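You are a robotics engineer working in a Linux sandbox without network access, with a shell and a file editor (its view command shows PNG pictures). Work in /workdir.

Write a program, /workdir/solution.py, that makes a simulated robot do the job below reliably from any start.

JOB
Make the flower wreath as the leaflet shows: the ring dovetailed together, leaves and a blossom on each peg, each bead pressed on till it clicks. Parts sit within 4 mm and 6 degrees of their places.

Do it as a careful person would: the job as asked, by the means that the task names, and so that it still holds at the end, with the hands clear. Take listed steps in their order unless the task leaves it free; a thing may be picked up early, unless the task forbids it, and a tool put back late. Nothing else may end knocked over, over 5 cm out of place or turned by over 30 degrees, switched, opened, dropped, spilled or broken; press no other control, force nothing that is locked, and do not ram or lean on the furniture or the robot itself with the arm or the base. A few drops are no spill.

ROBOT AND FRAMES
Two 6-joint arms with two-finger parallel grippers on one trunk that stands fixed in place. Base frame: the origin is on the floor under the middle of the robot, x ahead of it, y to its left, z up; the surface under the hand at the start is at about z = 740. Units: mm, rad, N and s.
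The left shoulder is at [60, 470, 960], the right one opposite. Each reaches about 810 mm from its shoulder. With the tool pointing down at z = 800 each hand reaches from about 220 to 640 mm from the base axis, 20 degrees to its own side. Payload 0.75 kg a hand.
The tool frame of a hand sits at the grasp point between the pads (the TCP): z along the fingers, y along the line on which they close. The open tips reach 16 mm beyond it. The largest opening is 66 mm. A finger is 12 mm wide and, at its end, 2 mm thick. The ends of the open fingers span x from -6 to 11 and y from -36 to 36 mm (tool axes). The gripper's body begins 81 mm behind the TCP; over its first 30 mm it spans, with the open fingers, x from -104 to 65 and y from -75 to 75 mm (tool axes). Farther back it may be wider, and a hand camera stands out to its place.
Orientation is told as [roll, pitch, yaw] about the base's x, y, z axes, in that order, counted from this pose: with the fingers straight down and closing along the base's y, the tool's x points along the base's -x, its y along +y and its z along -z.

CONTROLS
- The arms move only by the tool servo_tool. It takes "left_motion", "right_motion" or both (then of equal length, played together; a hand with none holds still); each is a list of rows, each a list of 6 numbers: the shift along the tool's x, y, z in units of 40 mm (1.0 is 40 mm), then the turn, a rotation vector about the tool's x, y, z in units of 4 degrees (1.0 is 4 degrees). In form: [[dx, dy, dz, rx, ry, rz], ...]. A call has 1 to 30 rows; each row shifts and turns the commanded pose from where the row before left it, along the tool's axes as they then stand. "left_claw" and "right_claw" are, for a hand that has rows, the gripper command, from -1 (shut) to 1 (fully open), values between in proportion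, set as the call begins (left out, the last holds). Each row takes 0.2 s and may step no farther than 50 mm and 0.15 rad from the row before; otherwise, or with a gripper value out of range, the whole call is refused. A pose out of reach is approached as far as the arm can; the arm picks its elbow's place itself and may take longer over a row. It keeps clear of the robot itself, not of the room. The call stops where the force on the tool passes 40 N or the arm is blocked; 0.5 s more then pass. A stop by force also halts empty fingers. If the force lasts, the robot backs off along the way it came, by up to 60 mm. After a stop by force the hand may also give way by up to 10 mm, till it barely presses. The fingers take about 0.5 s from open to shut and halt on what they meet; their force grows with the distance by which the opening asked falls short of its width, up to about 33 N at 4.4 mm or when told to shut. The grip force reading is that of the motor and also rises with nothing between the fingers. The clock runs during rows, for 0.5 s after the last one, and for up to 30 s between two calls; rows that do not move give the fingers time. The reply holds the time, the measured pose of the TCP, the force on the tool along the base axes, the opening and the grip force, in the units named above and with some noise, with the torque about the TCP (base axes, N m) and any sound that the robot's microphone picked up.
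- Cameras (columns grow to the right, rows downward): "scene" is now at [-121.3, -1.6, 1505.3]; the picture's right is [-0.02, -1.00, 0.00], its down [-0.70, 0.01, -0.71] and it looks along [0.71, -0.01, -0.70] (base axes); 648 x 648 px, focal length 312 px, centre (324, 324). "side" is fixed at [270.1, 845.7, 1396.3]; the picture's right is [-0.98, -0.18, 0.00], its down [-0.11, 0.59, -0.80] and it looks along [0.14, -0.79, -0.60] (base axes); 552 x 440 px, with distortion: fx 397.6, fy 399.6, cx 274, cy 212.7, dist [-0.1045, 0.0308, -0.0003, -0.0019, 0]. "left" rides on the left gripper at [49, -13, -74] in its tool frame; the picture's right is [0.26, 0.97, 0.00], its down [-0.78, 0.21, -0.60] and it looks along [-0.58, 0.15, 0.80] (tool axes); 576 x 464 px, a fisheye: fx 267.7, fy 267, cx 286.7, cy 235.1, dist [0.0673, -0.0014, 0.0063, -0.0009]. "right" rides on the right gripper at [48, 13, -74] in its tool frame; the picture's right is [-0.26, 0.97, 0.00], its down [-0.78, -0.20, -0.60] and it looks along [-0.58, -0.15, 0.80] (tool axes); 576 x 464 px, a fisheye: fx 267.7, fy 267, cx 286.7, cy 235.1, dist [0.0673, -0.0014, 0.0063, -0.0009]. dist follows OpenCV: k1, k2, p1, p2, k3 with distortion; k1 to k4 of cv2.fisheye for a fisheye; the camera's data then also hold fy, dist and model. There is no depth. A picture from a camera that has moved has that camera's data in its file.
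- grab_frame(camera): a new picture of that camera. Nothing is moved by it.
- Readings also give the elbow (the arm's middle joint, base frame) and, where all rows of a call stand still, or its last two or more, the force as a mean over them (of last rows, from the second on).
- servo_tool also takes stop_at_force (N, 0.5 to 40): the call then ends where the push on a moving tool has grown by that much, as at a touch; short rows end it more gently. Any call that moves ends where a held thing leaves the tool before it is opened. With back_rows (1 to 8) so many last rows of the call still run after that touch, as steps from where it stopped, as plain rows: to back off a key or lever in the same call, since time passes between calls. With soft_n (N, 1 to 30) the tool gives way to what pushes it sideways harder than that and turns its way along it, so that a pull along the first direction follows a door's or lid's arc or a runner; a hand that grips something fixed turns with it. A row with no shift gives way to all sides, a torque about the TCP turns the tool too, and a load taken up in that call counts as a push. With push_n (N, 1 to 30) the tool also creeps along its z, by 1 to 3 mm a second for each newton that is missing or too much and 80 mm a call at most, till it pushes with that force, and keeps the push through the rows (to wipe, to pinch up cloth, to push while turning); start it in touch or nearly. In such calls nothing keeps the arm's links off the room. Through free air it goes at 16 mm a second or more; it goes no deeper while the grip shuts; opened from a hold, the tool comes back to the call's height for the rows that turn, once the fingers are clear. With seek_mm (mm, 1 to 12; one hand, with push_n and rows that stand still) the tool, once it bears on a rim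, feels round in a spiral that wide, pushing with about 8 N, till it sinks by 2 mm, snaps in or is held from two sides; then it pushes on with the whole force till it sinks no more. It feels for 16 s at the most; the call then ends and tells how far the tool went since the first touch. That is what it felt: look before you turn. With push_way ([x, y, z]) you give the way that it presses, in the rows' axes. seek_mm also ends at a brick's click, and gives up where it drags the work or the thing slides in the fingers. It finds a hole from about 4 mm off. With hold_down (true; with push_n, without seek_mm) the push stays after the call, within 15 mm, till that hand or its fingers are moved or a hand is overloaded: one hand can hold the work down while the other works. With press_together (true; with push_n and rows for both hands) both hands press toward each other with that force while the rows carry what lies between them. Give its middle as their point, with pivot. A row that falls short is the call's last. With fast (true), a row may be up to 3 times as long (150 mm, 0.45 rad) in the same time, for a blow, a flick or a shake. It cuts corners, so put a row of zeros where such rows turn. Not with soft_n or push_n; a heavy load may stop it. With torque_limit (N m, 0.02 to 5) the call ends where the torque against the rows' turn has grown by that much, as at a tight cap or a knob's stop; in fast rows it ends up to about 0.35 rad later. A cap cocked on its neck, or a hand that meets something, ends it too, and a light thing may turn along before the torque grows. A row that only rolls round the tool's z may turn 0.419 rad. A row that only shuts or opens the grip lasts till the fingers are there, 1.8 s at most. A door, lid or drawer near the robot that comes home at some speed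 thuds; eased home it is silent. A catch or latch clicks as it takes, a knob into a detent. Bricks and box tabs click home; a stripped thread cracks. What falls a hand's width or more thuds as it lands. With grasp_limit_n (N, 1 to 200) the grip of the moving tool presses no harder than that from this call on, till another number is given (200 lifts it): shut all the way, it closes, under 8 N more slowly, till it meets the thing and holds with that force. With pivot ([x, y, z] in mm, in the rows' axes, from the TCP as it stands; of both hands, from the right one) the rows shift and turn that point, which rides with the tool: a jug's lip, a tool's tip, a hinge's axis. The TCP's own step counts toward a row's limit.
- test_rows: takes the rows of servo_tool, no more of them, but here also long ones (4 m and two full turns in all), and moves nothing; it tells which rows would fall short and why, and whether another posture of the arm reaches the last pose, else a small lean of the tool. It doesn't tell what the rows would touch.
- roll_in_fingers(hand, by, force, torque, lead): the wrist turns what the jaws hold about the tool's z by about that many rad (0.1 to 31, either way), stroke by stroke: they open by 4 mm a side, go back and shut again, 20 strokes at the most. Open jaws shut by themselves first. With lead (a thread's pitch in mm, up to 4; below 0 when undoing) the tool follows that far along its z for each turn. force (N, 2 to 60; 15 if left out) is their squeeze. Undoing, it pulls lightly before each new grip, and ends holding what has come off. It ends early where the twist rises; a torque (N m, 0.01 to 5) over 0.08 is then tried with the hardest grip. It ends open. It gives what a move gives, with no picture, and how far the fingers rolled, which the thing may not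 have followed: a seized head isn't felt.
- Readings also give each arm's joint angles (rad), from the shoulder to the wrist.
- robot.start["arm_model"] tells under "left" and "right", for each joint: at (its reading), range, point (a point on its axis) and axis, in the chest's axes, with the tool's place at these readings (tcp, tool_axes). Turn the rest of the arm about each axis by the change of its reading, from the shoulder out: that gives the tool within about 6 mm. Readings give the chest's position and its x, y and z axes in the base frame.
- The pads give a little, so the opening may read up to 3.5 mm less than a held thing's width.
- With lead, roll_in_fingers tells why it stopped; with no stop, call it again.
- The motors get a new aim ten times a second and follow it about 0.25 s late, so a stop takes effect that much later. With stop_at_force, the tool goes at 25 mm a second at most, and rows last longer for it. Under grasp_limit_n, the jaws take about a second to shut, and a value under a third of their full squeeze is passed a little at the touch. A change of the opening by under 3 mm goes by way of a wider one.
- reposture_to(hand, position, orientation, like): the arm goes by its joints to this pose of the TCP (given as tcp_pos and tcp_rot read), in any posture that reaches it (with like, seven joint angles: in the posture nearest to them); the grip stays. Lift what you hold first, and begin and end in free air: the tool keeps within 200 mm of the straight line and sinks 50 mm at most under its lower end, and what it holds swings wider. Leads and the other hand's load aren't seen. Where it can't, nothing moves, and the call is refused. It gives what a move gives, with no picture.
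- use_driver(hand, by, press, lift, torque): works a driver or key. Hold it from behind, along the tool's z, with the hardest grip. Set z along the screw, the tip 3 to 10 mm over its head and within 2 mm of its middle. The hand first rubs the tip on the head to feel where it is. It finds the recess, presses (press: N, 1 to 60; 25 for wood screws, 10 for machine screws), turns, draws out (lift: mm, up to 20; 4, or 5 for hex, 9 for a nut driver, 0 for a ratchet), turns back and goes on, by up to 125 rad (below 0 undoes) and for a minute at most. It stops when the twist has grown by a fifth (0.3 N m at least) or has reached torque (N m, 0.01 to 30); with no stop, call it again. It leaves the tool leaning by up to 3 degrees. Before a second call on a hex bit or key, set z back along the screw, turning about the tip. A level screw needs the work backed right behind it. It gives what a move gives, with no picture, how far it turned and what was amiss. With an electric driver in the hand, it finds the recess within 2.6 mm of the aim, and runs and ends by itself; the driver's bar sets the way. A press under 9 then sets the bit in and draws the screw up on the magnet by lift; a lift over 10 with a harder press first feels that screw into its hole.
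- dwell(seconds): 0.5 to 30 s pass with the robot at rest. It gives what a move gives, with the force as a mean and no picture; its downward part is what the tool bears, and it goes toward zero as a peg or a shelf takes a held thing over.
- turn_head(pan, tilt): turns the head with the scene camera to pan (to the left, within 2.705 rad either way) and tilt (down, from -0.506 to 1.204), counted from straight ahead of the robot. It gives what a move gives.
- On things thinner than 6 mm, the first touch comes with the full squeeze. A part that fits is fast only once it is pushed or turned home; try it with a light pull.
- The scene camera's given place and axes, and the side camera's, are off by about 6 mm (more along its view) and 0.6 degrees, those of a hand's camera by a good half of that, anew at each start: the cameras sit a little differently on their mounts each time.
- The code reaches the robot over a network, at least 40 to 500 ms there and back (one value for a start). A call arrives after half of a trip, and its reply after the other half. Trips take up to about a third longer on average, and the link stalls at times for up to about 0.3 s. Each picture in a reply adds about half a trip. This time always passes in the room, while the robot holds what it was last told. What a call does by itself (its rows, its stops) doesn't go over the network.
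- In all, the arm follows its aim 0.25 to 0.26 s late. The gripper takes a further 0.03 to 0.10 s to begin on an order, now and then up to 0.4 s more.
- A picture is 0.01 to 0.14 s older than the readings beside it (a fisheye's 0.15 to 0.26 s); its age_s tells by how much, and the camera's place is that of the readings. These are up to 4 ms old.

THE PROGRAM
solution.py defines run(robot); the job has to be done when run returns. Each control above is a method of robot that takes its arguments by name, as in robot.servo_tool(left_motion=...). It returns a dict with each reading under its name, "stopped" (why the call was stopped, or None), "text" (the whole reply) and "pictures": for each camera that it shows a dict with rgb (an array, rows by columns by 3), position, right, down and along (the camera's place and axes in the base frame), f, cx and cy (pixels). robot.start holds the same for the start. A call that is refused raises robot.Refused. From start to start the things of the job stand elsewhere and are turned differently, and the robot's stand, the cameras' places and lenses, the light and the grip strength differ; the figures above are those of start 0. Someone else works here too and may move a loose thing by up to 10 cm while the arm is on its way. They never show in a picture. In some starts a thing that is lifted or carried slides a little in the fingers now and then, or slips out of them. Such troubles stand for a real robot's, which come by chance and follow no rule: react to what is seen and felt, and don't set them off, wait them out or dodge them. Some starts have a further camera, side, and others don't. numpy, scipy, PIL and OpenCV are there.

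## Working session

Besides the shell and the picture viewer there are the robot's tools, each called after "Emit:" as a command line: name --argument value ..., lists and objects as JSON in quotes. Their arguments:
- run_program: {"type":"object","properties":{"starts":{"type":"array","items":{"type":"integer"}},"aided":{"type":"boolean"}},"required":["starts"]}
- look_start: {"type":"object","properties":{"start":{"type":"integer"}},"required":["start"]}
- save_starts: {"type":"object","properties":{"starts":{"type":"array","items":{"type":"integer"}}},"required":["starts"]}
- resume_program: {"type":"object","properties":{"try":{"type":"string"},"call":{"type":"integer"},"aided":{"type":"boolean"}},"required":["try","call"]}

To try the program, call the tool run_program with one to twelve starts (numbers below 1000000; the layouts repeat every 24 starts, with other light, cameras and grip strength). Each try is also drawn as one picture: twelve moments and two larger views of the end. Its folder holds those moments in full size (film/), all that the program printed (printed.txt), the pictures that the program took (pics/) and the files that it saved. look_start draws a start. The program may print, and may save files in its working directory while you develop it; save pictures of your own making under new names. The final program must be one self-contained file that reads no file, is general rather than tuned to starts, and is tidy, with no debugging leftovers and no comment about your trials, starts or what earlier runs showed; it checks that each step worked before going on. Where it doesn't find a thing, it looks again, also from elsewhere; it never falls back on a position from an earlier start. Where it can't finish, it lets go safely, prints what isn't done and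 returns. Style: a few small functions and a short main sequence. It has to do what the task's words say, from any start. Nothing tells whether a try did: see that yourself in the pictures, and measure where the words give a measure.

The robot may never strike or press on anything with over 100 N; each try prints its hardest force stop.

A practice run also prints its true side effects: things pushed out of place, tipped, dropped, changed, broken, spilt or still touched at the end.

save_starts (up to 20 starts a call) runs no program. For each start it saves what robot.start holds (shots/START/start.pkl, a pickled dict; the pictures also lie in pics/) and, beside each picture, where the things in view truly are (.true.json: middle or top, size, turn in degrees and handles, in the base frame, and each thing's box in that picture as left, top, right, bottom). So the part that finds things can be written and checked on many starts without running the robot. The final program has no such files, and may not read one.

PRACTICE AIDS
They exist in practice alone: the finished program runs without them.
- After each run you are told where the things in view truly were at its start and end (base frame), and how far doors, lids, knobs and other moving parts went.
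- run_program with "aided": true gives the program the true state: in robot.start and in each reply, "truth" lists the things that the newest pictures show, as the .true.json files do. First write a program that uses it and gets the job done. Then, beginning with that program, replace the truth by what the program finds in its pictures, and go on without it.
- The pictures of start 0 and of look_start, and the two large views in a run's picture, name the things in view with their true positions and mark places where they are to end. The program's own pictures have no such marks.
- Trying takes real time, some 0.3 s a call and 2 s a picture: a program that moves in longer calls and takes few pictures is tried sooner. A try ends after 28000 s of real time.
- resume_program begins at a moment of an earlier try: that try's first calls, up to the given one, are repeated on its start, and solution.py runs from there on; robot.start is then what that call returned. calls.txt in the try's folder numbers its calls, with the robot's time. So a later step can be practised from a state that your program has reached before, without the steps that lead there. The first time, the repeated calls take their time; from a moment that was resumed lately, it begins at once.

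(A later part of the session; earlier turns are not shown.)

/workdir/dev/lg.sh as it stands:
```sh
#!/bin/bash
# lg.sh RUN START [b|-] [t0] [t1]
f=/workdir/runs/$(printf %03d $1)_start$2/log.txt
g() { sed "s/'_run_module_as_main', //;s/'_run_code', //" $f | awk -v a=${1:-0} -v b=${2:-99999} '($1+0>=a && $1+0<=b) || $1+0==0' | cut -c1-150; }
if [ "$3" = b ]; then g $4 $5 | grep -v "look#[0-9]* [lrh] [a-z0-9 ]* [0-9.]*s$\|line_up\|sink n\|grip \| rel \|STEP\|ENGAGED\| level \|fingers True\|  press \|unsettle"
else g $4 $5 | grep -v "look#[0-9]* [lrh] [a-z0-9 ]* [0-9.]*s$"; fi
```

```bash
cd /workdir; cat src/g_skills.py
```

```text
# ----------------------------------------------------------------------------- handling

CARRY_HEIGHT = TABLE + 62
ORIGIN = np.zeros((1, 3))

# A segment's dovetail or peg for the held thing. seat(height) is the thing's pose when its points are that
# far over their places, entry the height at which they go in, and tolerance how well they must be aimed.
Fitting = collections.namedtuple("Fitting", "segment seat points entry tolerance")


def headroom(world, arm, hand):
    """How far hand and load are above the height at which they pass over everything."""
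    points = hand_points(60)
    if arm.held:
        points = np.vstack([points, apply(arm.held.T, at_height(arm.held.solids[0].rim, 0))])
    points = apply(hand, points)
    room = (points[:, 2] - CARRY_HEIGHT).min()
    for leaflet in world.of_kind("leaflet"):
        local = apply(inv(leaflet.T), points)
        room = min(room, (2 * local[:, 2] - 30 + 4 * np.maximum(0, abs(local[:, 1]) - 235)).min())
    return room


def travel(world, arm, hand, opening=None):
    """Goes up, over everything, and down to this pose or as near over it as is safe."""
    lack = -headroom(world, arm, arm.hand())
    start = arm.joints_for(raised(arm.hand(), max(0, lack)))
    end = np.clip(arm.joints_for(raised(hand, max(0, -headroom(world, arm, hand)))), *LIMITS)
    path = list(np.linspace(arm.q, start, 2 + int(lack / 20))[1:]) if lack > 5 else []
    for q in np.linspace(start, end, 2 + int(norm((end - start) * (14, 12, 10, 6, 8, 8))))[1:]:
        for _ in range(2):
            q[1] += min(0, headroom(world, arm, arm.hand(q))) / norm(chain(q)[:2, 3])
        path.append(q)
    arm.follow(path, opening, rest=3)


def park(world, arm):
    """Takes the arm out to its own side, clear of the other arm and of the head's view."""
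    if not arm.parked:
        hand = pose((330, 620 * arm.sign, 990)) @ DOWN
        if arm.hand()[2, 3] < 950:
            travel(world, arm, hand, 66)
        arm.reposture(arm.joints_for(hand))
        arm.parked = True


def make_way(world, arm):
    for other in world.arms:
        if other is not arm:
            park(world, other)


def viewpoint(arm, at, distance, heading):
    """A hand pose that shows the point well, turned as near to the heading as the arm allows."""
    turns = list(itertools.product(np.arange(-pi, pi, pi / 12), (-0.6, -0.3, 0, 0.3, 0.6, 0.9)))
    hands = np.array([pose(at, (heading + yaw) * UP) @ about("y", lean) for yaw, lean in turns])
    hands = hands @ DOWN @ pose((0.25 * distance - 20, 0, -distance))
    costs = arm.strain(hands) + [abs(yaw) + abs(lean - 0.15) + 8 * max(0, -lean) for yaw, lean in turns]
    if costs.min() < 30:
        return hands[costs.argmin()]
    return viewpoint(arm, 0.9 * at + 0.1 * np.array([450, 350 * arm.sign, TABLE]), distance, heading)


def inspect(world, at, distance, heading=0.0, arm=None):
    """Brings the camera of this arm, or else of the nearer one, over a point. Gives that arm."""
    arm = arm or min(world.arms, key=lambda arm: norm(at - arm.shoulder[:3, 3]) + 100 * arm.parked)
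    make_way(world, arm)
    travel(world, arm, viewpoint(arm, at, distance, heading), 66)
    return arm


def get_bearings(world, arm):
    """Looks over the arm's side of the table, which also shows the errors of its readings."""
    mat, tray = world.of_kind("mat")[0], max(world.of_kind("tray"), key=lambda tray: arm.sign * tray.at[1])
    for heading in (0, 0.6, -0.6):
        inspect(world, apply(tray.T, (-20, -110 * arm.sign, 10)), 210, heading, arm)
        if world.anchor(arm):
            break
    else:
        raise Trouble(f"the {arm.side} camera shows nothing known")
    for board, at, heading in ((tray, (-60, 110), 1.5), (tray, (110, 100), 0.3), (tray, (110, -90), -1.5),
                               (mat, (90, 40), -0.7), (mat, (-70, 30), -2)):
        world.look(inspect(world, apply(board.T, (at[0], at[1] * arm.sign, 10)), 120, heading * arm.sign, arm))


def offset(T, goal, points=ORIGIN):
    """How far these points of a body at T lie beside and above their places at the goal."""
    off = apply(T, points) - apply(goal, points)
    return norm(off[:, :2], axis=1).max(), off[:, 2].mean()


def line_up(arm, hand, tolerance, points=ORIGIN, free=True):
    """Comes down toward the pose in small steps, until the points are within the tolerance sideways."""
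    lead = np.zeros(3)
    for turn in range(9):
        beside, above = offset(arm.hand(), hand, points)
        if beside < tolerance * (1 + turn / 12) and -1.5 < above < 2.5:
            break
        if turn > 1 or turn and not free:
            lead += 0.5 * (apply(hand, points) - apply(arm.hand(), points)).mean(0).clip(-2, 2) * (1, 1, 0)
        arm.glide(pose(lead) @ raised(hand, 0.4 * above if above > -1.5 else 2), pace=6, rest=1, free=free)
    return pose(lead)


def sink(arm, hand, slack=0.6, press=3):
    """Lowers the hand to the pose, aiming up to press mm deeper if it stays short. Gives the height left."""
    for extra in np.arange(0, press + 0.1, 1.5):
        arm.glide(raised(hand, -extra), pace=8, free=False)
        if offset(arm.hand(), hand)[1] < slack:
            break
    return offset(arm.hand(), hand)[1]


def grasp(world, move):
    """Closes the fingers on the thing. For felt that lies flat, they first go down to the ground."""
    _, arm, thing, hold, width, _ = move
    if not np.isfinite(move.cost):
        raise Trouble(f"no hand can get at a {thing.kind}")
    planned, gape = thing.T @ hold, width + 2 * FINGER_GAP

    def confirm():
        world.expect(arm, thing)
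        if norm(step_to(planned, thing.T @ hold) * np.repeat([1, max(thing.size, 20)], 3)) > 8:
            raise Trouble(f"the {thing.kind} lies otherwise than planned")

    make_way(world, arm)
    travel(world, arm, planned, 66)
    confirm()
    arm.glide(raised(thing.T @ hold, 20), opening=max(gape, 40))
    confirm()
    arm.glide(raised(thing.T @ hold, 12), opening=gape, rest=0)
    line_up(arm, raised(thing.T @ hold, 6), 1.5)
    thin = thing.kind in SYMMETRY and thing.at[2] < world.ground(thing.at[None])[0] + 3
    if sink(arm, thing.T @ hold, -1.5 if thin else -0.2 if thing.kind == "bead" else 0.6) < 2.5:
        arm.grip(0)
        if 0.65 * width - 2.5 < arm.opening < width + 4:
            arm.grasp_width = width
            return world.attach(thing, arm)
        arm.grip(gape)
    world.shake([thing], SHOVE / 10)
    raise Trouble(f"the grasp of the {thing.kind} failed")


def handle(world, move, put, *place, lift=25):
    """Takes hold of a thing and puts it in a place. It counts against the thing if that does not go through."""
    move.thing.failures += 1
    grasp(world, move)
    if lift:
        move.arm.glide(raised(move.arm.hand(), lift), pace=8, rest=0)
    put(world, move.arm, *place)
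    move.thing.failures -= 1


def let_go(world, arm, goal):
    """Stops pressing, opens the fingers a little, draws the hand up and looks how the thing has come to rest."""
    thing = arm.held
    arm.relax()
    world.jolt()
    world.detach(arm)
    world.shake([thing], spread(1.5, 2, 3, 3))
    arm.grip(arm.grasp_width + 2 * FINGER_GAP + 1)
    arm.glide(raised(arm.hand(), 30), pace=10, rest=0)
    arm.glide(raised(arm.hand(), 20), opening=66)
    world.expect(arm, thing)
    if thing.kind != "bead" and abs(thing.at[2] - goal[2, 3]) < 2.2 and tilt_of(thing.T) < 0.04:
        world.level(thing, goal[2, 3])


def hover(world, arm, fitting, ahead=0.0):
    """Carries the held thing to a little over the fitting.

    It measures on the way, first from so many mm farther toward the camera's side.
    """
    thing, (segment, seat, points, entry, _) = arm.held, fitting
    hand = aim(arm, seat(entry + 9), points)
    travel(world, arm, pose(ahead * hand[:3, 0] * (1, 1, 0)) @ hand)
    world.shake([thing], spread(0.5, 0.5, 1, 1))
    seen = world.expect(arm, thing)
    if not arm.reaches(aim(arm, seat(0), points)):
        raise Trouble(f"the {thing.kind} is held so that its place is out of reach")
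    arm.glide(aim(arm, seat(entry + 9), points))
    if (seen | world.look(arm, thing)).isdisjoint(world.wreath.values()):
        world.miss(segment)


def set_down(world, arm, goal):
    """Puts the held thing on a free spot."""
    thing, planned = arm.held, goal @ inv(arm.held.T)
    travel(world, arm, planned)
    world.look(arm, thing)
    hand = goal @ inv(thing.T) if arm.reaches(goal @ inv(thing.T)) else planned
    arm.glide(raised(hand, 12), rest=0)
    line_up(arm, raised(hand, 5), 2.5)
    sink(arm, hand, 1)
    let_go(world, arm, goal)


def tip_over(world, arm, goal):
    """Lets go of the held blossom as it leans on its edge, and looks where it has come to lie."""
    thing, hand = arm.held, goal @ inv(arm.held.T)
    travel(world, arm, hand)
    arm.glide(hand)
    world.detach(arm)
    thing.T = pose((*goal[:2, 3] - 20 * goal[:2, 2], world.ground(goal[None, :3, 3])[0]))
    world.shake([thing], 2 * SHOVE)
    arm.grip(66)
    world.expect(inspect(world, thing.at, 90, arm=arm), thing)


def lay_down(world, move):
    handle(world, move, tip_over if move.thing.face_down else set_down, move.goal)


def aim(arm, goal, points):
    """The hand's pose that brings the held thing to the goal. To spare the arm it may lean about these points."""
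    swings, middle = np.arange(-0.1, 0.105, 0.01), apply(arm.held.T, points).mean(0)
    hands = goal @ inv(arm.held.T) @ np.array([pose(middle, (0, swing, 0)) for swing in swings]) @ pose(-middle)
    return hands[np.argmin(arm.strain(hands).clip(0, 25) + (swings / 0.03) ** 2)]


def rise(arm, hand, points):
    """Lifts the hand off what it touches, up to about this pose."""
    for extra in (1, 3, 5):
        arm.glide(raised(hand, extra), free=False)
        if offset(arm.hand(), hand, points)[1] > -1.5:
            break


def peck(world, arm, fitting, dither, hinges):
    """One try at getting the held thing into the fitting, while it stays in the hinges. A miss is lifted clear."""
    (segment, seat, points, entry, tolerance), thing = fitting, arm.held

    def look():
        for hinge in hinges:
            world.drag(arm, hinge.segment, segment)
        world.look(arm, thing)

    lead = line_up(arm, dither @ aim(arm, seat(entry + 3), points), tolerance, apply(thing.T, points), not hinges)
    for depth, lead in ((3.5, lead @ dither), (5, pose())):
        sink(arm, lead @ aim(arm, seat(entry - depth), points), 1.3, 1.5)
        world.jolt()
        look()
        if engaged(thing, fitting):
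            return
        beside, above = offset(thing.pose, seat(0), points)
        if above > entry - 0.8 or beside > 4:
            break
    rise(arm, aim(arm, seat(entry + 4.5), points), apply(thing.T, points))
    look()


def engaged(thing, fitting):
    beside, above = offset(thing.pose, fitting.seat(0), fitting.points)
    return thing.clicked or above < fitting.entry - 2.2 and beside < 4


def engage(world, arm, fittings):
    """Gets the held thing into all of the fittings, trying round about their measured places."""
    thing, tries = arm.held, [0] * len(fittings)
    while not all(made := [engaged(thing, fitting) for fitting in fittings]):
        j = made.index(False)
        _, seat, points, entry, tolerance = fittings[j]
        if tries[j] == 10 or not arm.reaches(aim(arm, seat(entry), points)):
            world.lost |= {segment for segment in world.ring().values() if norm(segment.at - thing.at) < 120}
            raise Trouble(f"the {thing.kind} does not go in")
        dither = polar(tolerance * np.sqrt(max(0, tries[j] - 1) / 2), 2.4 * tries[j])
        peck(world, arm, fittings[j], pose((*dither, 0)), list(itertools.compress(fittings, made)))
        tries[j] += 1


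def dovetail(world, arm, k):
    """Drops a segment into the joints of its neighbours.

    The joint behind the fingers comes first. It serves as a hinge while the one before the camera is made.
    """
    thing, ring = arm.held, world.ring()
    ahead = {way: apply(thing.T, joint(way))[:, 0].mean() for way in (-1, 1) if (k + way) % 6 in ring}

    def seat(way, height):
        hinged = apply(thing.pose, joint(-way))[:, 2].mean() < MAT + 6.8
        other_end = height if len(ahead) == 1 else min(2, height) if hinged else height + 6.5
        asked, middle = flat(ring[(k + way) % 6].T @ round_ring(-way * pi / 3), MAT + height), joint(way).mean(0)
        return asked @ pose(middle, (way * (height - other_end) / RING, 0, 0)) @ pose(-middle)

    fittings = [Fitting(ring[(k + way) % 6], functools.partial(seat, way), joint(way), 9, 0.5)
                for way in sorted(ahead, key=ahead.get)]
    hover(world, arm, fittings[0], np.clip(max(ahead.values()) - 15, 0, 30))
    engage(world, arm, fittings)
    sink(arm, aim(arm, gap_in(ring, k), ORIGIN), 1.5)
    let_go(world, arm, gap_in(ring, k))


def swivel(world, arm):
    """Turns the held bow within the play of its joints, into line with the rest of the ring."""
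    bow = arm.held
    for _ in range(4):
        world.flex(1)
        world.look(arm, bow)
        skew = skew_of(world, bow)
        if abs(skew) < SKEW / 2:
            break
        arm.glide(pose(bow.at, np.clip(skew, -0.04, 0.04) * UP) @ pose(-bow.at) @ arm.hand(), free=False)
    let_go(world, arm, gap_in(world.ring(), 0))


def thread(world, arm, k, spin):
    """Slips a leaf spray, a blossom or a bead over peg number k."""
    segment, entry = world.ring()[k], PEG_TOP - 1 - spin[2, 3] - arm.held.solids[0].low
    peg = Fitting(segment, lambda height: flat(segment.T, MAT + height) @ spin, ORIGIN, entry, 0.9)
    hover(world, arm, peg)
    engage(world, arm, [peg])
    settle(world, arm, k)


def settle(world, arm, k):
    """Takes the held thing down its peg. Felt is let go before the finger tips touch what lies below."""
    thing, below = arm.held, world.stack(k)[-1]
    seat = nearest_seat(world.ring(), thing, k)
    hand = aim(arm, seat, ORIGIN)
    if thing.kind == "bead":
        sink(arm, hand, press=0)
        press_home(world, arm)
    else:
        tips = apply(hand, np.vstack(both_fingers(TIP, arm.opening)))[:, 2].min()
        hand = raised(hand, max(1, below.at[2] + below.solids[0].high + 1.2 - tips))
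        lead = line_up(arm, raised(hand, 3), 0.8, thing.T[None, :3, 3], free=False) if offset(arm.hand(), hand)[1] > 3 else pose()
        sink(arm, lead @ hand, 1.5, 1.5)
    let_go(world, arm, seat)


def press_home(world, arm):
    """Bears down on the held bead, harder and harder, until it clicks."""
    start, lead = arm.joints_for(raised(arm.hand(), -2)), arm.lead_per_newton()
    for force in range(3, 22, 3):
        arm.follow([start + (force - 1.5) * lead, start + force * lead], free=False)
        if arm.held.clicked:
            return
    arm.relax()
    world.jolt()
    raise Trouble("the bead does not click")
```

```bash
cd /workdir; cat src/f_plan.py
```

```text
# ----------------------------------------------------------------------------- planning

# Where a part can be held: a frame whose x runs from finger to finger, the width there, and a penalty.
HOLDS = {
    "bow": [(raised(round_ring(radians(angle)), 3), 42, abs(angle) / 30) for angle in (-12, 12, -22, 22)],
    "segment": [(raised(round_ring(radians(angle)), 3), 42, abs(angle) / 30) for angle in (0, -11, 11, -22, 22)]
               + [(pose((0, 0, 16), k * pi / 4 * UP), 6, 20) for k in range(4)],
    "leaf": [(about("z", pi / 2), 20.4, 0)] + [(pose((x, 0, 0), pi / 2 * UP), 44.5, 0.7) for x in (-27, 27)],
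    "bead": [(pose((0, 0, -2.5), (k + 4) * pi / 8 * UP), 16, 0) for k in range(8)],
}
LEANS = {**{lean: 4 * (lean - 0.15) ** 2 for lean in radians([-42, -32, -22, -11, 0, 11, 21, 30, 37])},
         radians(-46): 10, radians(43): 8}
ROLLS = (0, -0.1, 0.1, -0.22, 0.22, -0.4, 0.4)
FINGER_GAP = 4.5
DETOUR = 9.0
SKEW = 0.008
Move = collections.namedtuple("Move", "cost arm thing grasp width goal")


def blossom_holds(lean, lying):
    """On its stand a blossom is best held by a petal and the notch opposite.

    Lying flat it may be squeezed out that way, so fingers that lean toward its middle take it by two notches.
    """
    at, penalty = ((-7.6, 0, 0), 2 * (lean < 0)) if abs(lean) > 0.5 else ((-12.5, 0, -1.3), 3)
    holds = [(pose((2.5, 0, lean ** 2 - 1.3)), 50, 6 * lying), (pose(at, pi / 2 * UP), 50, penalty + 5 * (not lying)),
             (pose((5.9, 0, -1.3), pi / 2 * UP), 54, 8 + 6 * lying)]
    return [(spin @ hold, width, penalty) for hold, width, penalty in holds for spin in spins("pink")]


def grasps(thing, T, ground, roll=0.0):
    """All grasps of a thing that lies at T: the hand's poses in its frame, the widths and the penalties.

    The hand leans about the line between the fingers, and rolls so that one of them is the higher.
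    What has to be straightened is best held by its middle.
    """
    frame, holds, found = np.eye(4), HOLDS.get(thing.kind), []
    if thing.kind == "bead" and tilt_of(T) > 0.8:
        frame, holds = about("y", -tilt_of(T)), holds[:1] + [(hold, width, 25) for hold, width, _ in holds[1:]]
    for side, lean in itertools.product((-1, 1), LEANS):
        for hold, width, penalty in holds or blossom_holds(side * lean, T[2, 3] < ground + 6):
            slant, skew = np.sin(lean), abs(roll) * width / 2
            corner = max(hold[2, 3] - 2.5 * abs(slant), min(2, ground - T[2, 3]) + 0.5 + 2 * skew)
            ahead = slant * (7 if corner > -1.6 else 5) * (thing.kind in SYMMETRY)
            tips = pose((-ahead, 0, corner + 5 * abs(slant) - skew - hold[2, 3]), (roll, 0, 0))
            penalty += np.inf if roll and corner > thing.solids[0].high - 1.3 else LEANS[lean] + 30 * abs(roll)
            penalty += (thing.nudges > 0) * norm(hold[:2, 3]) / 8
            found.append((frame @ hold @ about("z", side * pi / 2) @ tips @ about("y", lean) @ DOWN, width, penalty))
    return [np.array(column) for column in zip(*found)]


def hand_points(width):
    """Points on all that the fingers sweep as they shut on this width, and round the gripper's body."""
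    finger = np.array([(x, y, -back) for back in (0, 4, 9, 15, 22, 30, 40, 55, 70)
                       for x in np.linspace(-5 - back / 3, 5 + back / 4, 4)
                       for y in (back / 10, FINGER_GAP + 1.7 + 0.45 * back)])
    body = [(x, y, z) for x, z, half in ((-112, -112, 30), (-90, -114, 30), (-35, -90, 80), (25, -90, 80),
                                         (60, -72, 30), (75, -86, 30)) for y in np.arange(-half, half + 1, 10)]
    return np.vstack(both_fingers(finger, width) + [body])


def clearance(world, points, things):
    """For each row of points, how near it comes to the table or one of the things. Height counts more."""
    room = 3 * (points[..., 2] - TABLE).min(1)
    low, high = points.min(1), points.max(1)
    for thing in things:
        near = norm(np.clip(thing.at, low, high) - thing.at, axis=1) < thing.size + 15
        if near.any():
            local = apply(inv(thing.T), points[near])
            for solid in thing.solids:
                distance = np.maximum(solid.beside(local), 3 * (local[..., 2] - solid.high))
                room[near] = np.minimum(room[near], distance.min(1))
    return room


def effort(world, arm, thing, hands, widths, among=True):
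    """What it costs to hold the thing with each of these hand poses; infinite where that cannot be done."""
    shape, hands = hands.shape[:-2], hands.reshape(-1, 4, 4)
    cost, widths = arm.strain(hands), np.broadcast_to(widths, shape).ravel()
    others = [other for other in world.boards + world.fixtures + world.parts if other is not thing]
    for width in set(widths[np.isfinite(cost)]) if among else ():
        alike = np.flatnonzero(np.isfinite(cost) & (widths == width))
        for some in np.array_split(alike, 1 + len(alike) // 1000):
            room = clearance(world, apply(hands[some], hand_points(width)), others)
            cost[some] += np.where(room > -5, 4 * np.exp(-room.clip(-5) / 1.2) + 30 * (room < -1), np.inf)
    return cost.reshape(shape)


def blindness(world, thing, goals, hands):
    """For each goal and grasp of a segment, how badly the camera would show the joints to be made."""
    costs = np.zeros((len(goals), len(hands)))
    ring = [segment.at for segment in world.ring().values() if thing.solids[0] is BOARD and segment is not thing]
    ahead = {way: apply(inv(hands), joint(way))[..., 0].mean(1) for way in (-1, 1)}
    for cost, goal in zip(costs, goals if ring else ()):
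        ways = [way for way in (-1, 1) if norm(ring - (goal @ round_ring(way * pi / 3))[:3, 3], axis=1).min() < 12]
        if len(ways) == 1:
            cost += np.interp(ahead[ways[0]], (-30, -5, 5, 35, 52, 62), (14, 7, 0, 0.5, 4.5, 14))
        elif ways:
            cost += np.interp(np.maximum(*ahead.values()), (10, 28, 40, 52, 62), (8, 0, 0.5, 2.5, 14))
    return costs


def put_effort(world, arm, thing, turned, hands, widths, among):
    """What it costs to put the thing down, for each goal, each of its like turns and each grasp."""
    return (1.5 * effort(world, arm, thing, raised(turned, 2)[:, :, None] @ hands, widths, among)
            + blindness(world, thing, turned[:, 0], hands)[:, None])


def like_turns(thing, goals):
    """For each goal the poses that are as good."""
    places = np.array([pose(goal[:3, 3]) for goal in goals])[:, None]
    return places @ spins(thing.kind) @ inv(places) @ np.array(goals)[:, None]


def direct_moves(world, thing, goals, among=True, exact=False):
    """For each goal the cheapest way to carry the thing there in one grasp, or, unless exact, to a like turn.

    With among the hand keeps clear of what lies about the goals now. Each failure varies the choice.
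    """
    leaves = [leaf for leaf in world.of_kind("leaf") if leaf.at[2] < thing.at[2] - 2]
    ground = world.ground(thing.at[None], leaves)[0]
    hands, (widths, *_), penalties = map(np.array, zip(*(grasps(thing, thing.T, ground, roll) for roll in ROLLS)))
    penalties += min(thing.failures, 3) * np.random.default_rng(thing.failures).uniform(-1, 1, len(widths))
    picks = [penalties + effort(world, arm, thing, thing.T @ hands, widths) for arm in world.arms]
    turned = like_turns(thing, goals)[:, :1 if exact else None]
    costs = np.full((len(goals), 2, turned.shape[1], len(widths)), np.inf)
    for side, (arm, pick) in enumerate(zip(world.arms, np.min(picks, axis=1))):
        good = np.isfinite(pick)
        if good.any():
            costs[:, side][..., good] = pick[good] + put_effort(world, arm, thing, turned, hands[0, good], widths[good], among)
    best = [np.unravel_index(cost.argmin(), cost.shape) for cost in costs]
    return [Move(cost.min(), world.arms[side], thing, hands[picks[side][:, k].argmin(), k], widths[k], goal[spin])
            for cost, goal, (side, spin, k) in zip(costs, turned, best)]


def free_spots(world, thing, for_long=False):
    """Level poses on the mat or a tray with room round the thing; for_long, clear of the ring's place too."""
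    places = at_height(grid((326, -400), (660, 600), 22).reshape(-1, 2), TABLE)
    places[:, 2] = world.ground(places) - thing.solids[0].low
    yaws = np.arange(0, 2 * pi / len(spins(thing.kind)) - 0.01, pi / 6)
    spots = np.array([pose(at, yaw * UP) for at in places for yaw in yaws])
    rim = thing.solids[0].rim[::5]
    points = apply(spots, at_height(np.vstack([disc(24), rim + 12 * unit(rim), rim / 2]), thing.solids[0].low))
    step = world.ground(points) - points[..., 2]
    others = [other for other in world.boards + world.fixtures + world.parts if other is not thing]
    good = (step[:, :16].min(1) > -1) & (step.max(1) < 1) & (points[:, 0, 2] > TABLE + 1)
    if for_long:
        good &= abs(norm(points[..., :2] - world.middle, axis=-1) - RING).min(1) > 38
    return spots[good][clearance(world, points[good] + 5 * UP, others) > 6]


def move_aside(world, thing, goals, for_long=False):
    """The cheapest move to a free spot from which the thing can go on to one of the goals."""
    spots = free_spots(world, thing, for_long)
    if thing.upset:
        return (turn_blossom if thing.face_down else turn_bead)(world, thing, spots[::1 + len(spots) // 40])
    hands, widths, penalties = grasps(thing, np.eye(4), thing.solids[0].low)
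    ends = {arm: penalties + put_effort(world, arm, thing, like_turns(thing, goals), hands, widths, not for_long).min((0, 1))
            for arm in world.arms}
    for among in (False, True):
        onward = [(ends[arm] + effort(world, arm, thing, spots[:, None] @ hands, widths, among)).min(1) for arm in ends]
        moves = direct_moves(world, thing, spots, among)
        order = np.argsort(np.min(onward, axis=0).clip(0, 3 * DETOUR) + [move.cost / 2 for move in moves])
        spots = spots[order[:24]]
    return moves[order[0]]


def turn_bead(world, bead, spots):
    """The move that brings a tipped bead as near to upright as one grasp allows."""
    moves = [move for tilt in (0.1, 0.3, 0.5, pi / 2, 2) if tilt < tilt_of(bead.T) + 0.3
             for move in direct_moves(world, bead, raised(spots, bead_height(tilt) - bead_height(0)) @ about("y", tilt))]
    return min(moves, key=lambda move: move.cost + 15 * tilt_of(move.goal))


def turn_blossom(world, blossom, spots):
    """The move that holds a face-down blossom on edge, well inside the table, leaning so that it falls on its back."""
    goals = [raised(spot, 48) @ about("x", radians(110)) @ about("z", turn)
             for spot in spots for turn in radians(range(18, 360, 36))]
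    return min(direct_moves(world, blossom, goals),
               key=lambda move: move.cost + 10 * abs((move.goal @ move.grasp)[2, 1]) + abs(move.goal[0, 3] - 480) / 30)


def direct_costs(world, things, goals):
    """A table of what it costs to bring each thing to each goal; a detour is the dearest way."""
    return np.reshape([min(move.cost, DETOUR) for thing in things for move in direct_moves(world, thing, goals, False)],
                      (-1, len(goals)))


def choose(world, things, goals, blockers):
    """The one of these like things that should go to the first goal, when the others go to the other goals."""
    costs = direct_costs(world, things, goals)
    costs[:, 0] += [norm(thing.at[:2] - world.middle) / 200 + thing.failures ** 2 - 6 * (thing in blockers) - 1000
                    for thing in things]
    return things[linear_sum_assignment(costs.T)[1][0]]


def nearest_spot(world, arm):
    """A free spot for what the arm holds, which it reaches with little effort."""
    thing = arm.held
    lie = about("y", tilt_of(thing.pose) * (thing.upset and thing.kind == "bead"))
    spots = like_turns(thing, free_spots(world, thing) @ lie).reshape(-1, 4, 4)
    costs = arm.strain(spots @ inv(thing.T)) + norm(spots[:, :3, 3] - thing.at, axis=1) / 100
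    some = np.argsort(costs)[:100]
    return spots[some[np.argmin(costs[some] + effort(world, arm, thing, raised(spots[some], 2) @ inv(thing.T), arm.grasp_width))]]


def plan_ring(world):
    """The bow's pose that leaves the least awkward work, and the number of the place to fill last."""
    mat = world.of_kind("mat")[0]
    world.middle = apply(mat.T, (-40, np.clip(-mat.at[1], -8, 8), 0))[:2]
    places = [pose((*world.middle, MAT), radians(10 * k) * UP) @ pose((RING, 0, 0)) for k in range(36)]
    total = np.zeros(36)
    for kind in SETS:
        costs = direct_costs(world, world.of_kind(kind), [place @ SEATS[kind] for place in places])
        for turn in range(36):
            table = costs[:, (turn + 6 * np.array(PLACES[kind])) % 36]
            total[turn] += table[linear_sum_assignment(table)].sum()
    bow = places[total.argmin()]
    hands, _, penalties = grasps(Thing("segment", pose()), pose(), 0)
    return bow, min(PLACES["segment"], key=lambda k: (
        penalties + world.arms[0].strain(bow @ round_ring(k * pi / 3) @ hands)).min())


def gap_in(ring, k):
    """The pose that the neighbours ask of segment number k."""
    poses = [ring[(k + way) % 6].T @ round_ring(-way * pi / 3) for way in (-1, 1) if (k + way) % 6 in ring]
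    return flat(stepped(poses[0], step_to(poses[0], poses[-1]) / 2), MAT)


def seat_of(ring, kind, k):
    """The pose that the ring asks of the part of this kind at place number k."""
    return gap_in(ring, k) if LAYERS[kind] == 0 else flat(ring[k].T, MAT) @ SEATS[kind]


def nearest_seat(ring, thing, k):
    """Of the like turns of the thing's seat at place number k, the one nearest to how it lies."""
    seats = seat_of(ring, thing.kind, k) @ spins(thing.kind)
    return seats[np.argmax(seats[:, :3, 0] @ thing.pose[:3, 0])]


def misfit(thing, seat):
    """How far the thing lies beside the seat and above it, and how far it is turned from it."""
    off, period = inv(seat) @ thing.pose, 2 * pi / len(spins(thing.kind))
    return norm(off[:2, 3]), off[2, 3], abs((yaw_of(off) + period / 2) % period - period / 2)


def sits(thing, seat):
    """Whether the thing rests in this place, and a bead only once it has clicked."""
    beside, above, twist = misfit(thing, seat)
    if thing.kind == "bead":
        return thing.clicked and beside < 30
    level = tilt_of(thing.pose) < 0.09 and (LAYERS[thing.kind] or abs(thing.pose[2, 1]) < 0.045)
    return beside < 3.5 and abs(above) < 2.9 and twist < 0.08 and level and not thing.face_down


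def in_place(world, thing, k):
    """Whether the thing sits where it belongs at place number k. The bow alone just lies level on the ring's line."""
    ring = world.ring()
    if LAYERS[thing.kind]:
        return sits(thing, seat_of(ring, thing.kind, k))
    beside = [j % 6 for j in (k - 1, k + 1) if j % 6 in ring]
    if thing.kind == "bow" and not beside:
        return sits(thing, flat(thing.T, MAT)) and norm(apply(thing.T, HUB)[:2] - world.middle) < 20
    joined = [sits(thing, gap_in({j: ring[j]}, k)) for j in beside]
    return any(joined) and (k in ring or all(joined))


def skew_of(world, bow):
    """How far the bow should turn so that the pegs lie nearest to the places that it gives them."""
    places, pegs = np.array([(round_ring(k * pi / 3)[:3, 3], apply(inv(flat(bow.pose, MAT)), segment.at))
                             for k, segment in world.ring().items()]).transpose(1, 0, 2)
    return np.cross(places, pegs)[:, 2].sum() / (places ** 2).sum()


def is_threaded(world, thing):
    """Whether a peg of the ring reaches through this leaf spray or blossom."""
    misfits = [misfit(thing, segment.T) for segment in world.ring().values()]
    return thing.kind in SYMMETRY and any(beside < 6 and above < PEG_TOP - 3 for beside, above, _ in misfits)


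def in_the_way(world, kind, goal, things):
    """Those of the things that lie on this place or where the fingers need room."""
    solid = SHAPES[kind][0]
    points = apply(flat(goal, MAT), at_height(np.vstack([solid.widened(10), solid.rim, solid.rim / 2]), 2))[None]
    return [thing for thing in things if clearance(world, points, [thing])[0] < 7]
```

```bash
cd /workdir; sh dev/lg.sh 28 94 b 1190 1330 | cut -c1-190 | head -30; sh dev/lg.sh 28 100 b 1390 1560 | cut -c1-190 | head -40; sh dev/lg.sh 28 104 b 1450 1540 | cut -c1-190 | head -24;  for s in 93 95 96 97 98 99 101; do grep -h "PICK.*bo0" runs/028_start$s/log.txt | tail -n 2 | cut -c1-130; done
```

```text
   0 fingers False [1.0 -1.9 -3.8|-0.0 0.1 0.2]
   0 fingers False [-1.9 1.5 -1.6|0.0 -0.1 0.2]
1206 SKEW -0.83 true -0.23  (444.8 -178.0 742.7 y-63.9 t0.5)
1206 BIAS 0
1206 STRIKE bo0 (444.8 -178.0 742.7 y-63.9 t0.5)
1206 PICK call 788 bo0 right cost 1.2 w42 (444.8 -178.0 742.7 y-63.9 t0.5) lean 11 at [ -2.1 -19.8   3.5] to (444.9 -178.5 742.8 y-63.9 t0.5)
1217 SKEW -0.40 true -0.30 held (445.1 -177.5 746.5 y-64.1 t8.7)
1219 SKEW -0.19 true 0.60 held (445.4 -177.2 746.9 y-64.3 t8.5)
1225 PUT bo0 (446.1 -176.0 744.3 y-62.8 t7.1)
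1231 PICK call 807 bo0 right cost 5.0 w42 (444.5 -177.0 742.6 y-65.3 t6.0) lean 1 at [ -2.1 -19.8   3. ] to (445.2 -177.3 743.0 y-64.4 t0.0)
timeError: time cap

   0 fingers False [1.4 -1.5 -6.2|-0.0 0.2 -0.1]
   0 fingers False [0.2 5.5 -3.3|-0.1 -0.1 0.1]
1402 SKEW 2.32 true 1.29  (482.3 -27.6 742.7 y-0.2 t0.9)
1402 BIAS 0
1402 STRIKE bo0 (482.3 -27.6 742.7 y-0.2 t0.9)
1402 PICK call 741 bo0 right cost 3.2 w42 (482.3 -27.6 742.7 y-0.2 t0.9) lean -22 at [ -2.1 -19.8   3.9] to (482.6 -28.0 742.7 y0.3 t0.9)
1417 SKEW 2.76 true 1.40 held (483.3 -25.3 734.3 y0.0 t12.5)
1419 SKEW 1.00 true -0.58 held (482.1 -32.1 736.3 y-0.2 t10.8)
1422 SKEW -0.07 true -1.55 held (482.3 -33.0 736.3 y0.6 t11.0)
1429 PUT bo0 (482.3 -31.2 743.3 y1.5 t3.1)
1476 SKEW -0.95 true -1.55  (481.2 -29.9 743.2 y2.5 t3.2)
1476 STRIKE bo0 (481.2 -29.9 743.2 y2.5 t3.2)
1476 PICK call 775 bo0 right cost 5.7 w42 (481.2 -29.9 743.2 y2.5 t3.2) lean -13 at [ -2.1 -19.8   3.5] to (481.3 -29.3 743.3 y2.6 t2.7)
1490 SKEW -0.60 true -1.35 held (484.7 -28.7 733.3 y2.6 t16.0)
1492 SKEW -0.35 true -0.40 held (484.7 -28.4 733.3 y2.3 t16.3)
1495 SKEW -0.14 true -0.37 held (484.9 -27.8 733.7 y2.2 t16.1)
1502 PUT bo0 (484.1 -26.4 738.4 y3.1 t8.3)
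1514 PICK call 797 bo0 right cost 8.9 w42 (483.8 -25.7 742.5 y2.3 t5.5) lean -20 at [ -2.1 -19.8   6.5] to (483.5 -28.1 743.0 y1.7 t0.0)
timeError: time cap

   0 fingers False [-4.6 -1.2 3.1|-0.0 0.0 -0.3]
   0 fingers False [0.2 -0.1 7.5|0.1 -0.0 -0.5]
1463 SKEW 0.13 true 0.31  (583.1 -77.6 742.8 y-29.4 t1.4)
1463 BIAS 0.02
1463 STRIKE bo0 (583.1 -77.6 742.8 y-29.4 t1.4)
1463 PICK call 918 bo0 right cost 4.0 w42 (583.1 -77.6 742.8 y-29.4 t1.4) lean -22 at [ -2.1 -19.8   3.9] to (583.1 -77.9 742.8 y-29.4 t1.4)
1472 SKEW 0.90 true 0.52 held (586.5 -75.3 735.4 y-29.0 t11.4)
1474 SKEW -0.88 true -0.93 held (585.9 -74.7 735.6 y-27.1 t11.3)
1475 SKEW -1.07 true -1.01 held (585.6 -75.4 735.6 y-27.1 t11.4)
1481 PUT bo0 (585.3 -73.1 743.0 y-25.3 t0.0)
1491 PICK call 939 bo0 right cost 6.6 w42 (585.2 -72.8 742.9 y-25.2 t0.1) lean -22 at [ -2.1 -19.8   3.9] to (583.7 -77.7 743.0 y-29.1 t0.0)
timeError: time cap

1167 PICK call 725 bo0 left cost 2.4 w42 (467.7 113.4 742.8 y41.6 t0.7) lean 11 at [ -2.1 -19.8   3.5] to (468.0 113.4 742.9 y41.3
1209 PICK call 753 bo0 left cost 4.6 w42 (468.0 112.9 742.7 y40.1 t0.0) lean 11 at [ -2.1 -19.8   3.5] to (468.3 112.7 742.8 y39.9
1623 PICK call 914 bo0 right cost 7.7 w42 (540.5 -132.7 742.8 y-27.3 t2.6) lean -12 at [ -2.1 -19.8   5.3] to (538.6 -136.3 743.0 
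1684 PICK call 958 bo0 right cost 4.6 w42 (536.4 -140.6 747.9 y-30.2 t7.1) lean -17 at [ -2.1 -19.8   3.5] to (533.1 -144.0 743.0 
 162 PICK call 66 bo0 right cost 2.4 w42 (602.1 -131.3 743.4 y-3.4 t0.3) lean 21 at [ -6.9 -35.6   3.9] to (540.2 -79.0 743.0 y0.0
1754 PICK call 1080 bo0 right cost 4.2 w42 (557.9 -71.6 743.1 y5.8 t1.4) lean 37 at [ -2.1 -19.8   4.5] to (558.3 -71.7 743.1 y5.7
1749 PICK call 1131 bo0 left cost 3.5 w42 (523.6 99.9 742.7 y46.5 t1.5) lean 20 at [ -2.1 -19.8   3.9] to (523.8 99.9 742.7 y46.7 
1795 PICK call 1157 bo0 left cost 5.8 w42 (523.9 100.2 743.1 y44.6 t3.6) lean 22 at [ -2.1 -19.8   3.9] to (523.6 100.7 743.2 y44.
1556 PICK call 878 bo0 left cost 5.0 w42 (548.3 107.0 742.8 y1.9 t0.8) lean -22 at [-2.1 19.8  3.9] to (548.2 106.9 742.8 y2.1 t0.
1590 PICK call 900 bo0 left cost 8.5 w42 (545.3 109.9 743.7 y2.4 t8.1) lean -14 at [-2.1 19.8  3.5] to (547.3 108.8 743.0 y0.9 t0.
1318 PICK call 849 bo0 left cost 4.2 w42 (515.7 76.6 742.9 y51.5 t0.7) lean -11 at [-2.1 19.8  3.5] to (515.8 76.7 742.9 y51.4 t0.
1359 PICK call 873 bo0 left cost 7.6 w42 (516.4 75.8 742.7 y50.3 t3.2) lean -13 at [-2.1 19.8  3.5] to (516.1 75.6 742.7 y50.2 t3.
1231 PICK call 757 bo0 left cost 2.2 w42 (516.2 116.8 742.8 y40.5 t0.7) lean 21 at [ -2.1 -19.8   3.9] to (516.2 116.9 742.8 y40.7
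1269 PICK call 781 bo0 left cost 4.6 w42 (518.2 116.6 742.8 y38.9 t0.0) lean 21 at [ -2.1 -19.8   3.9] to (518.2 116.5 742.8 y38.9
```

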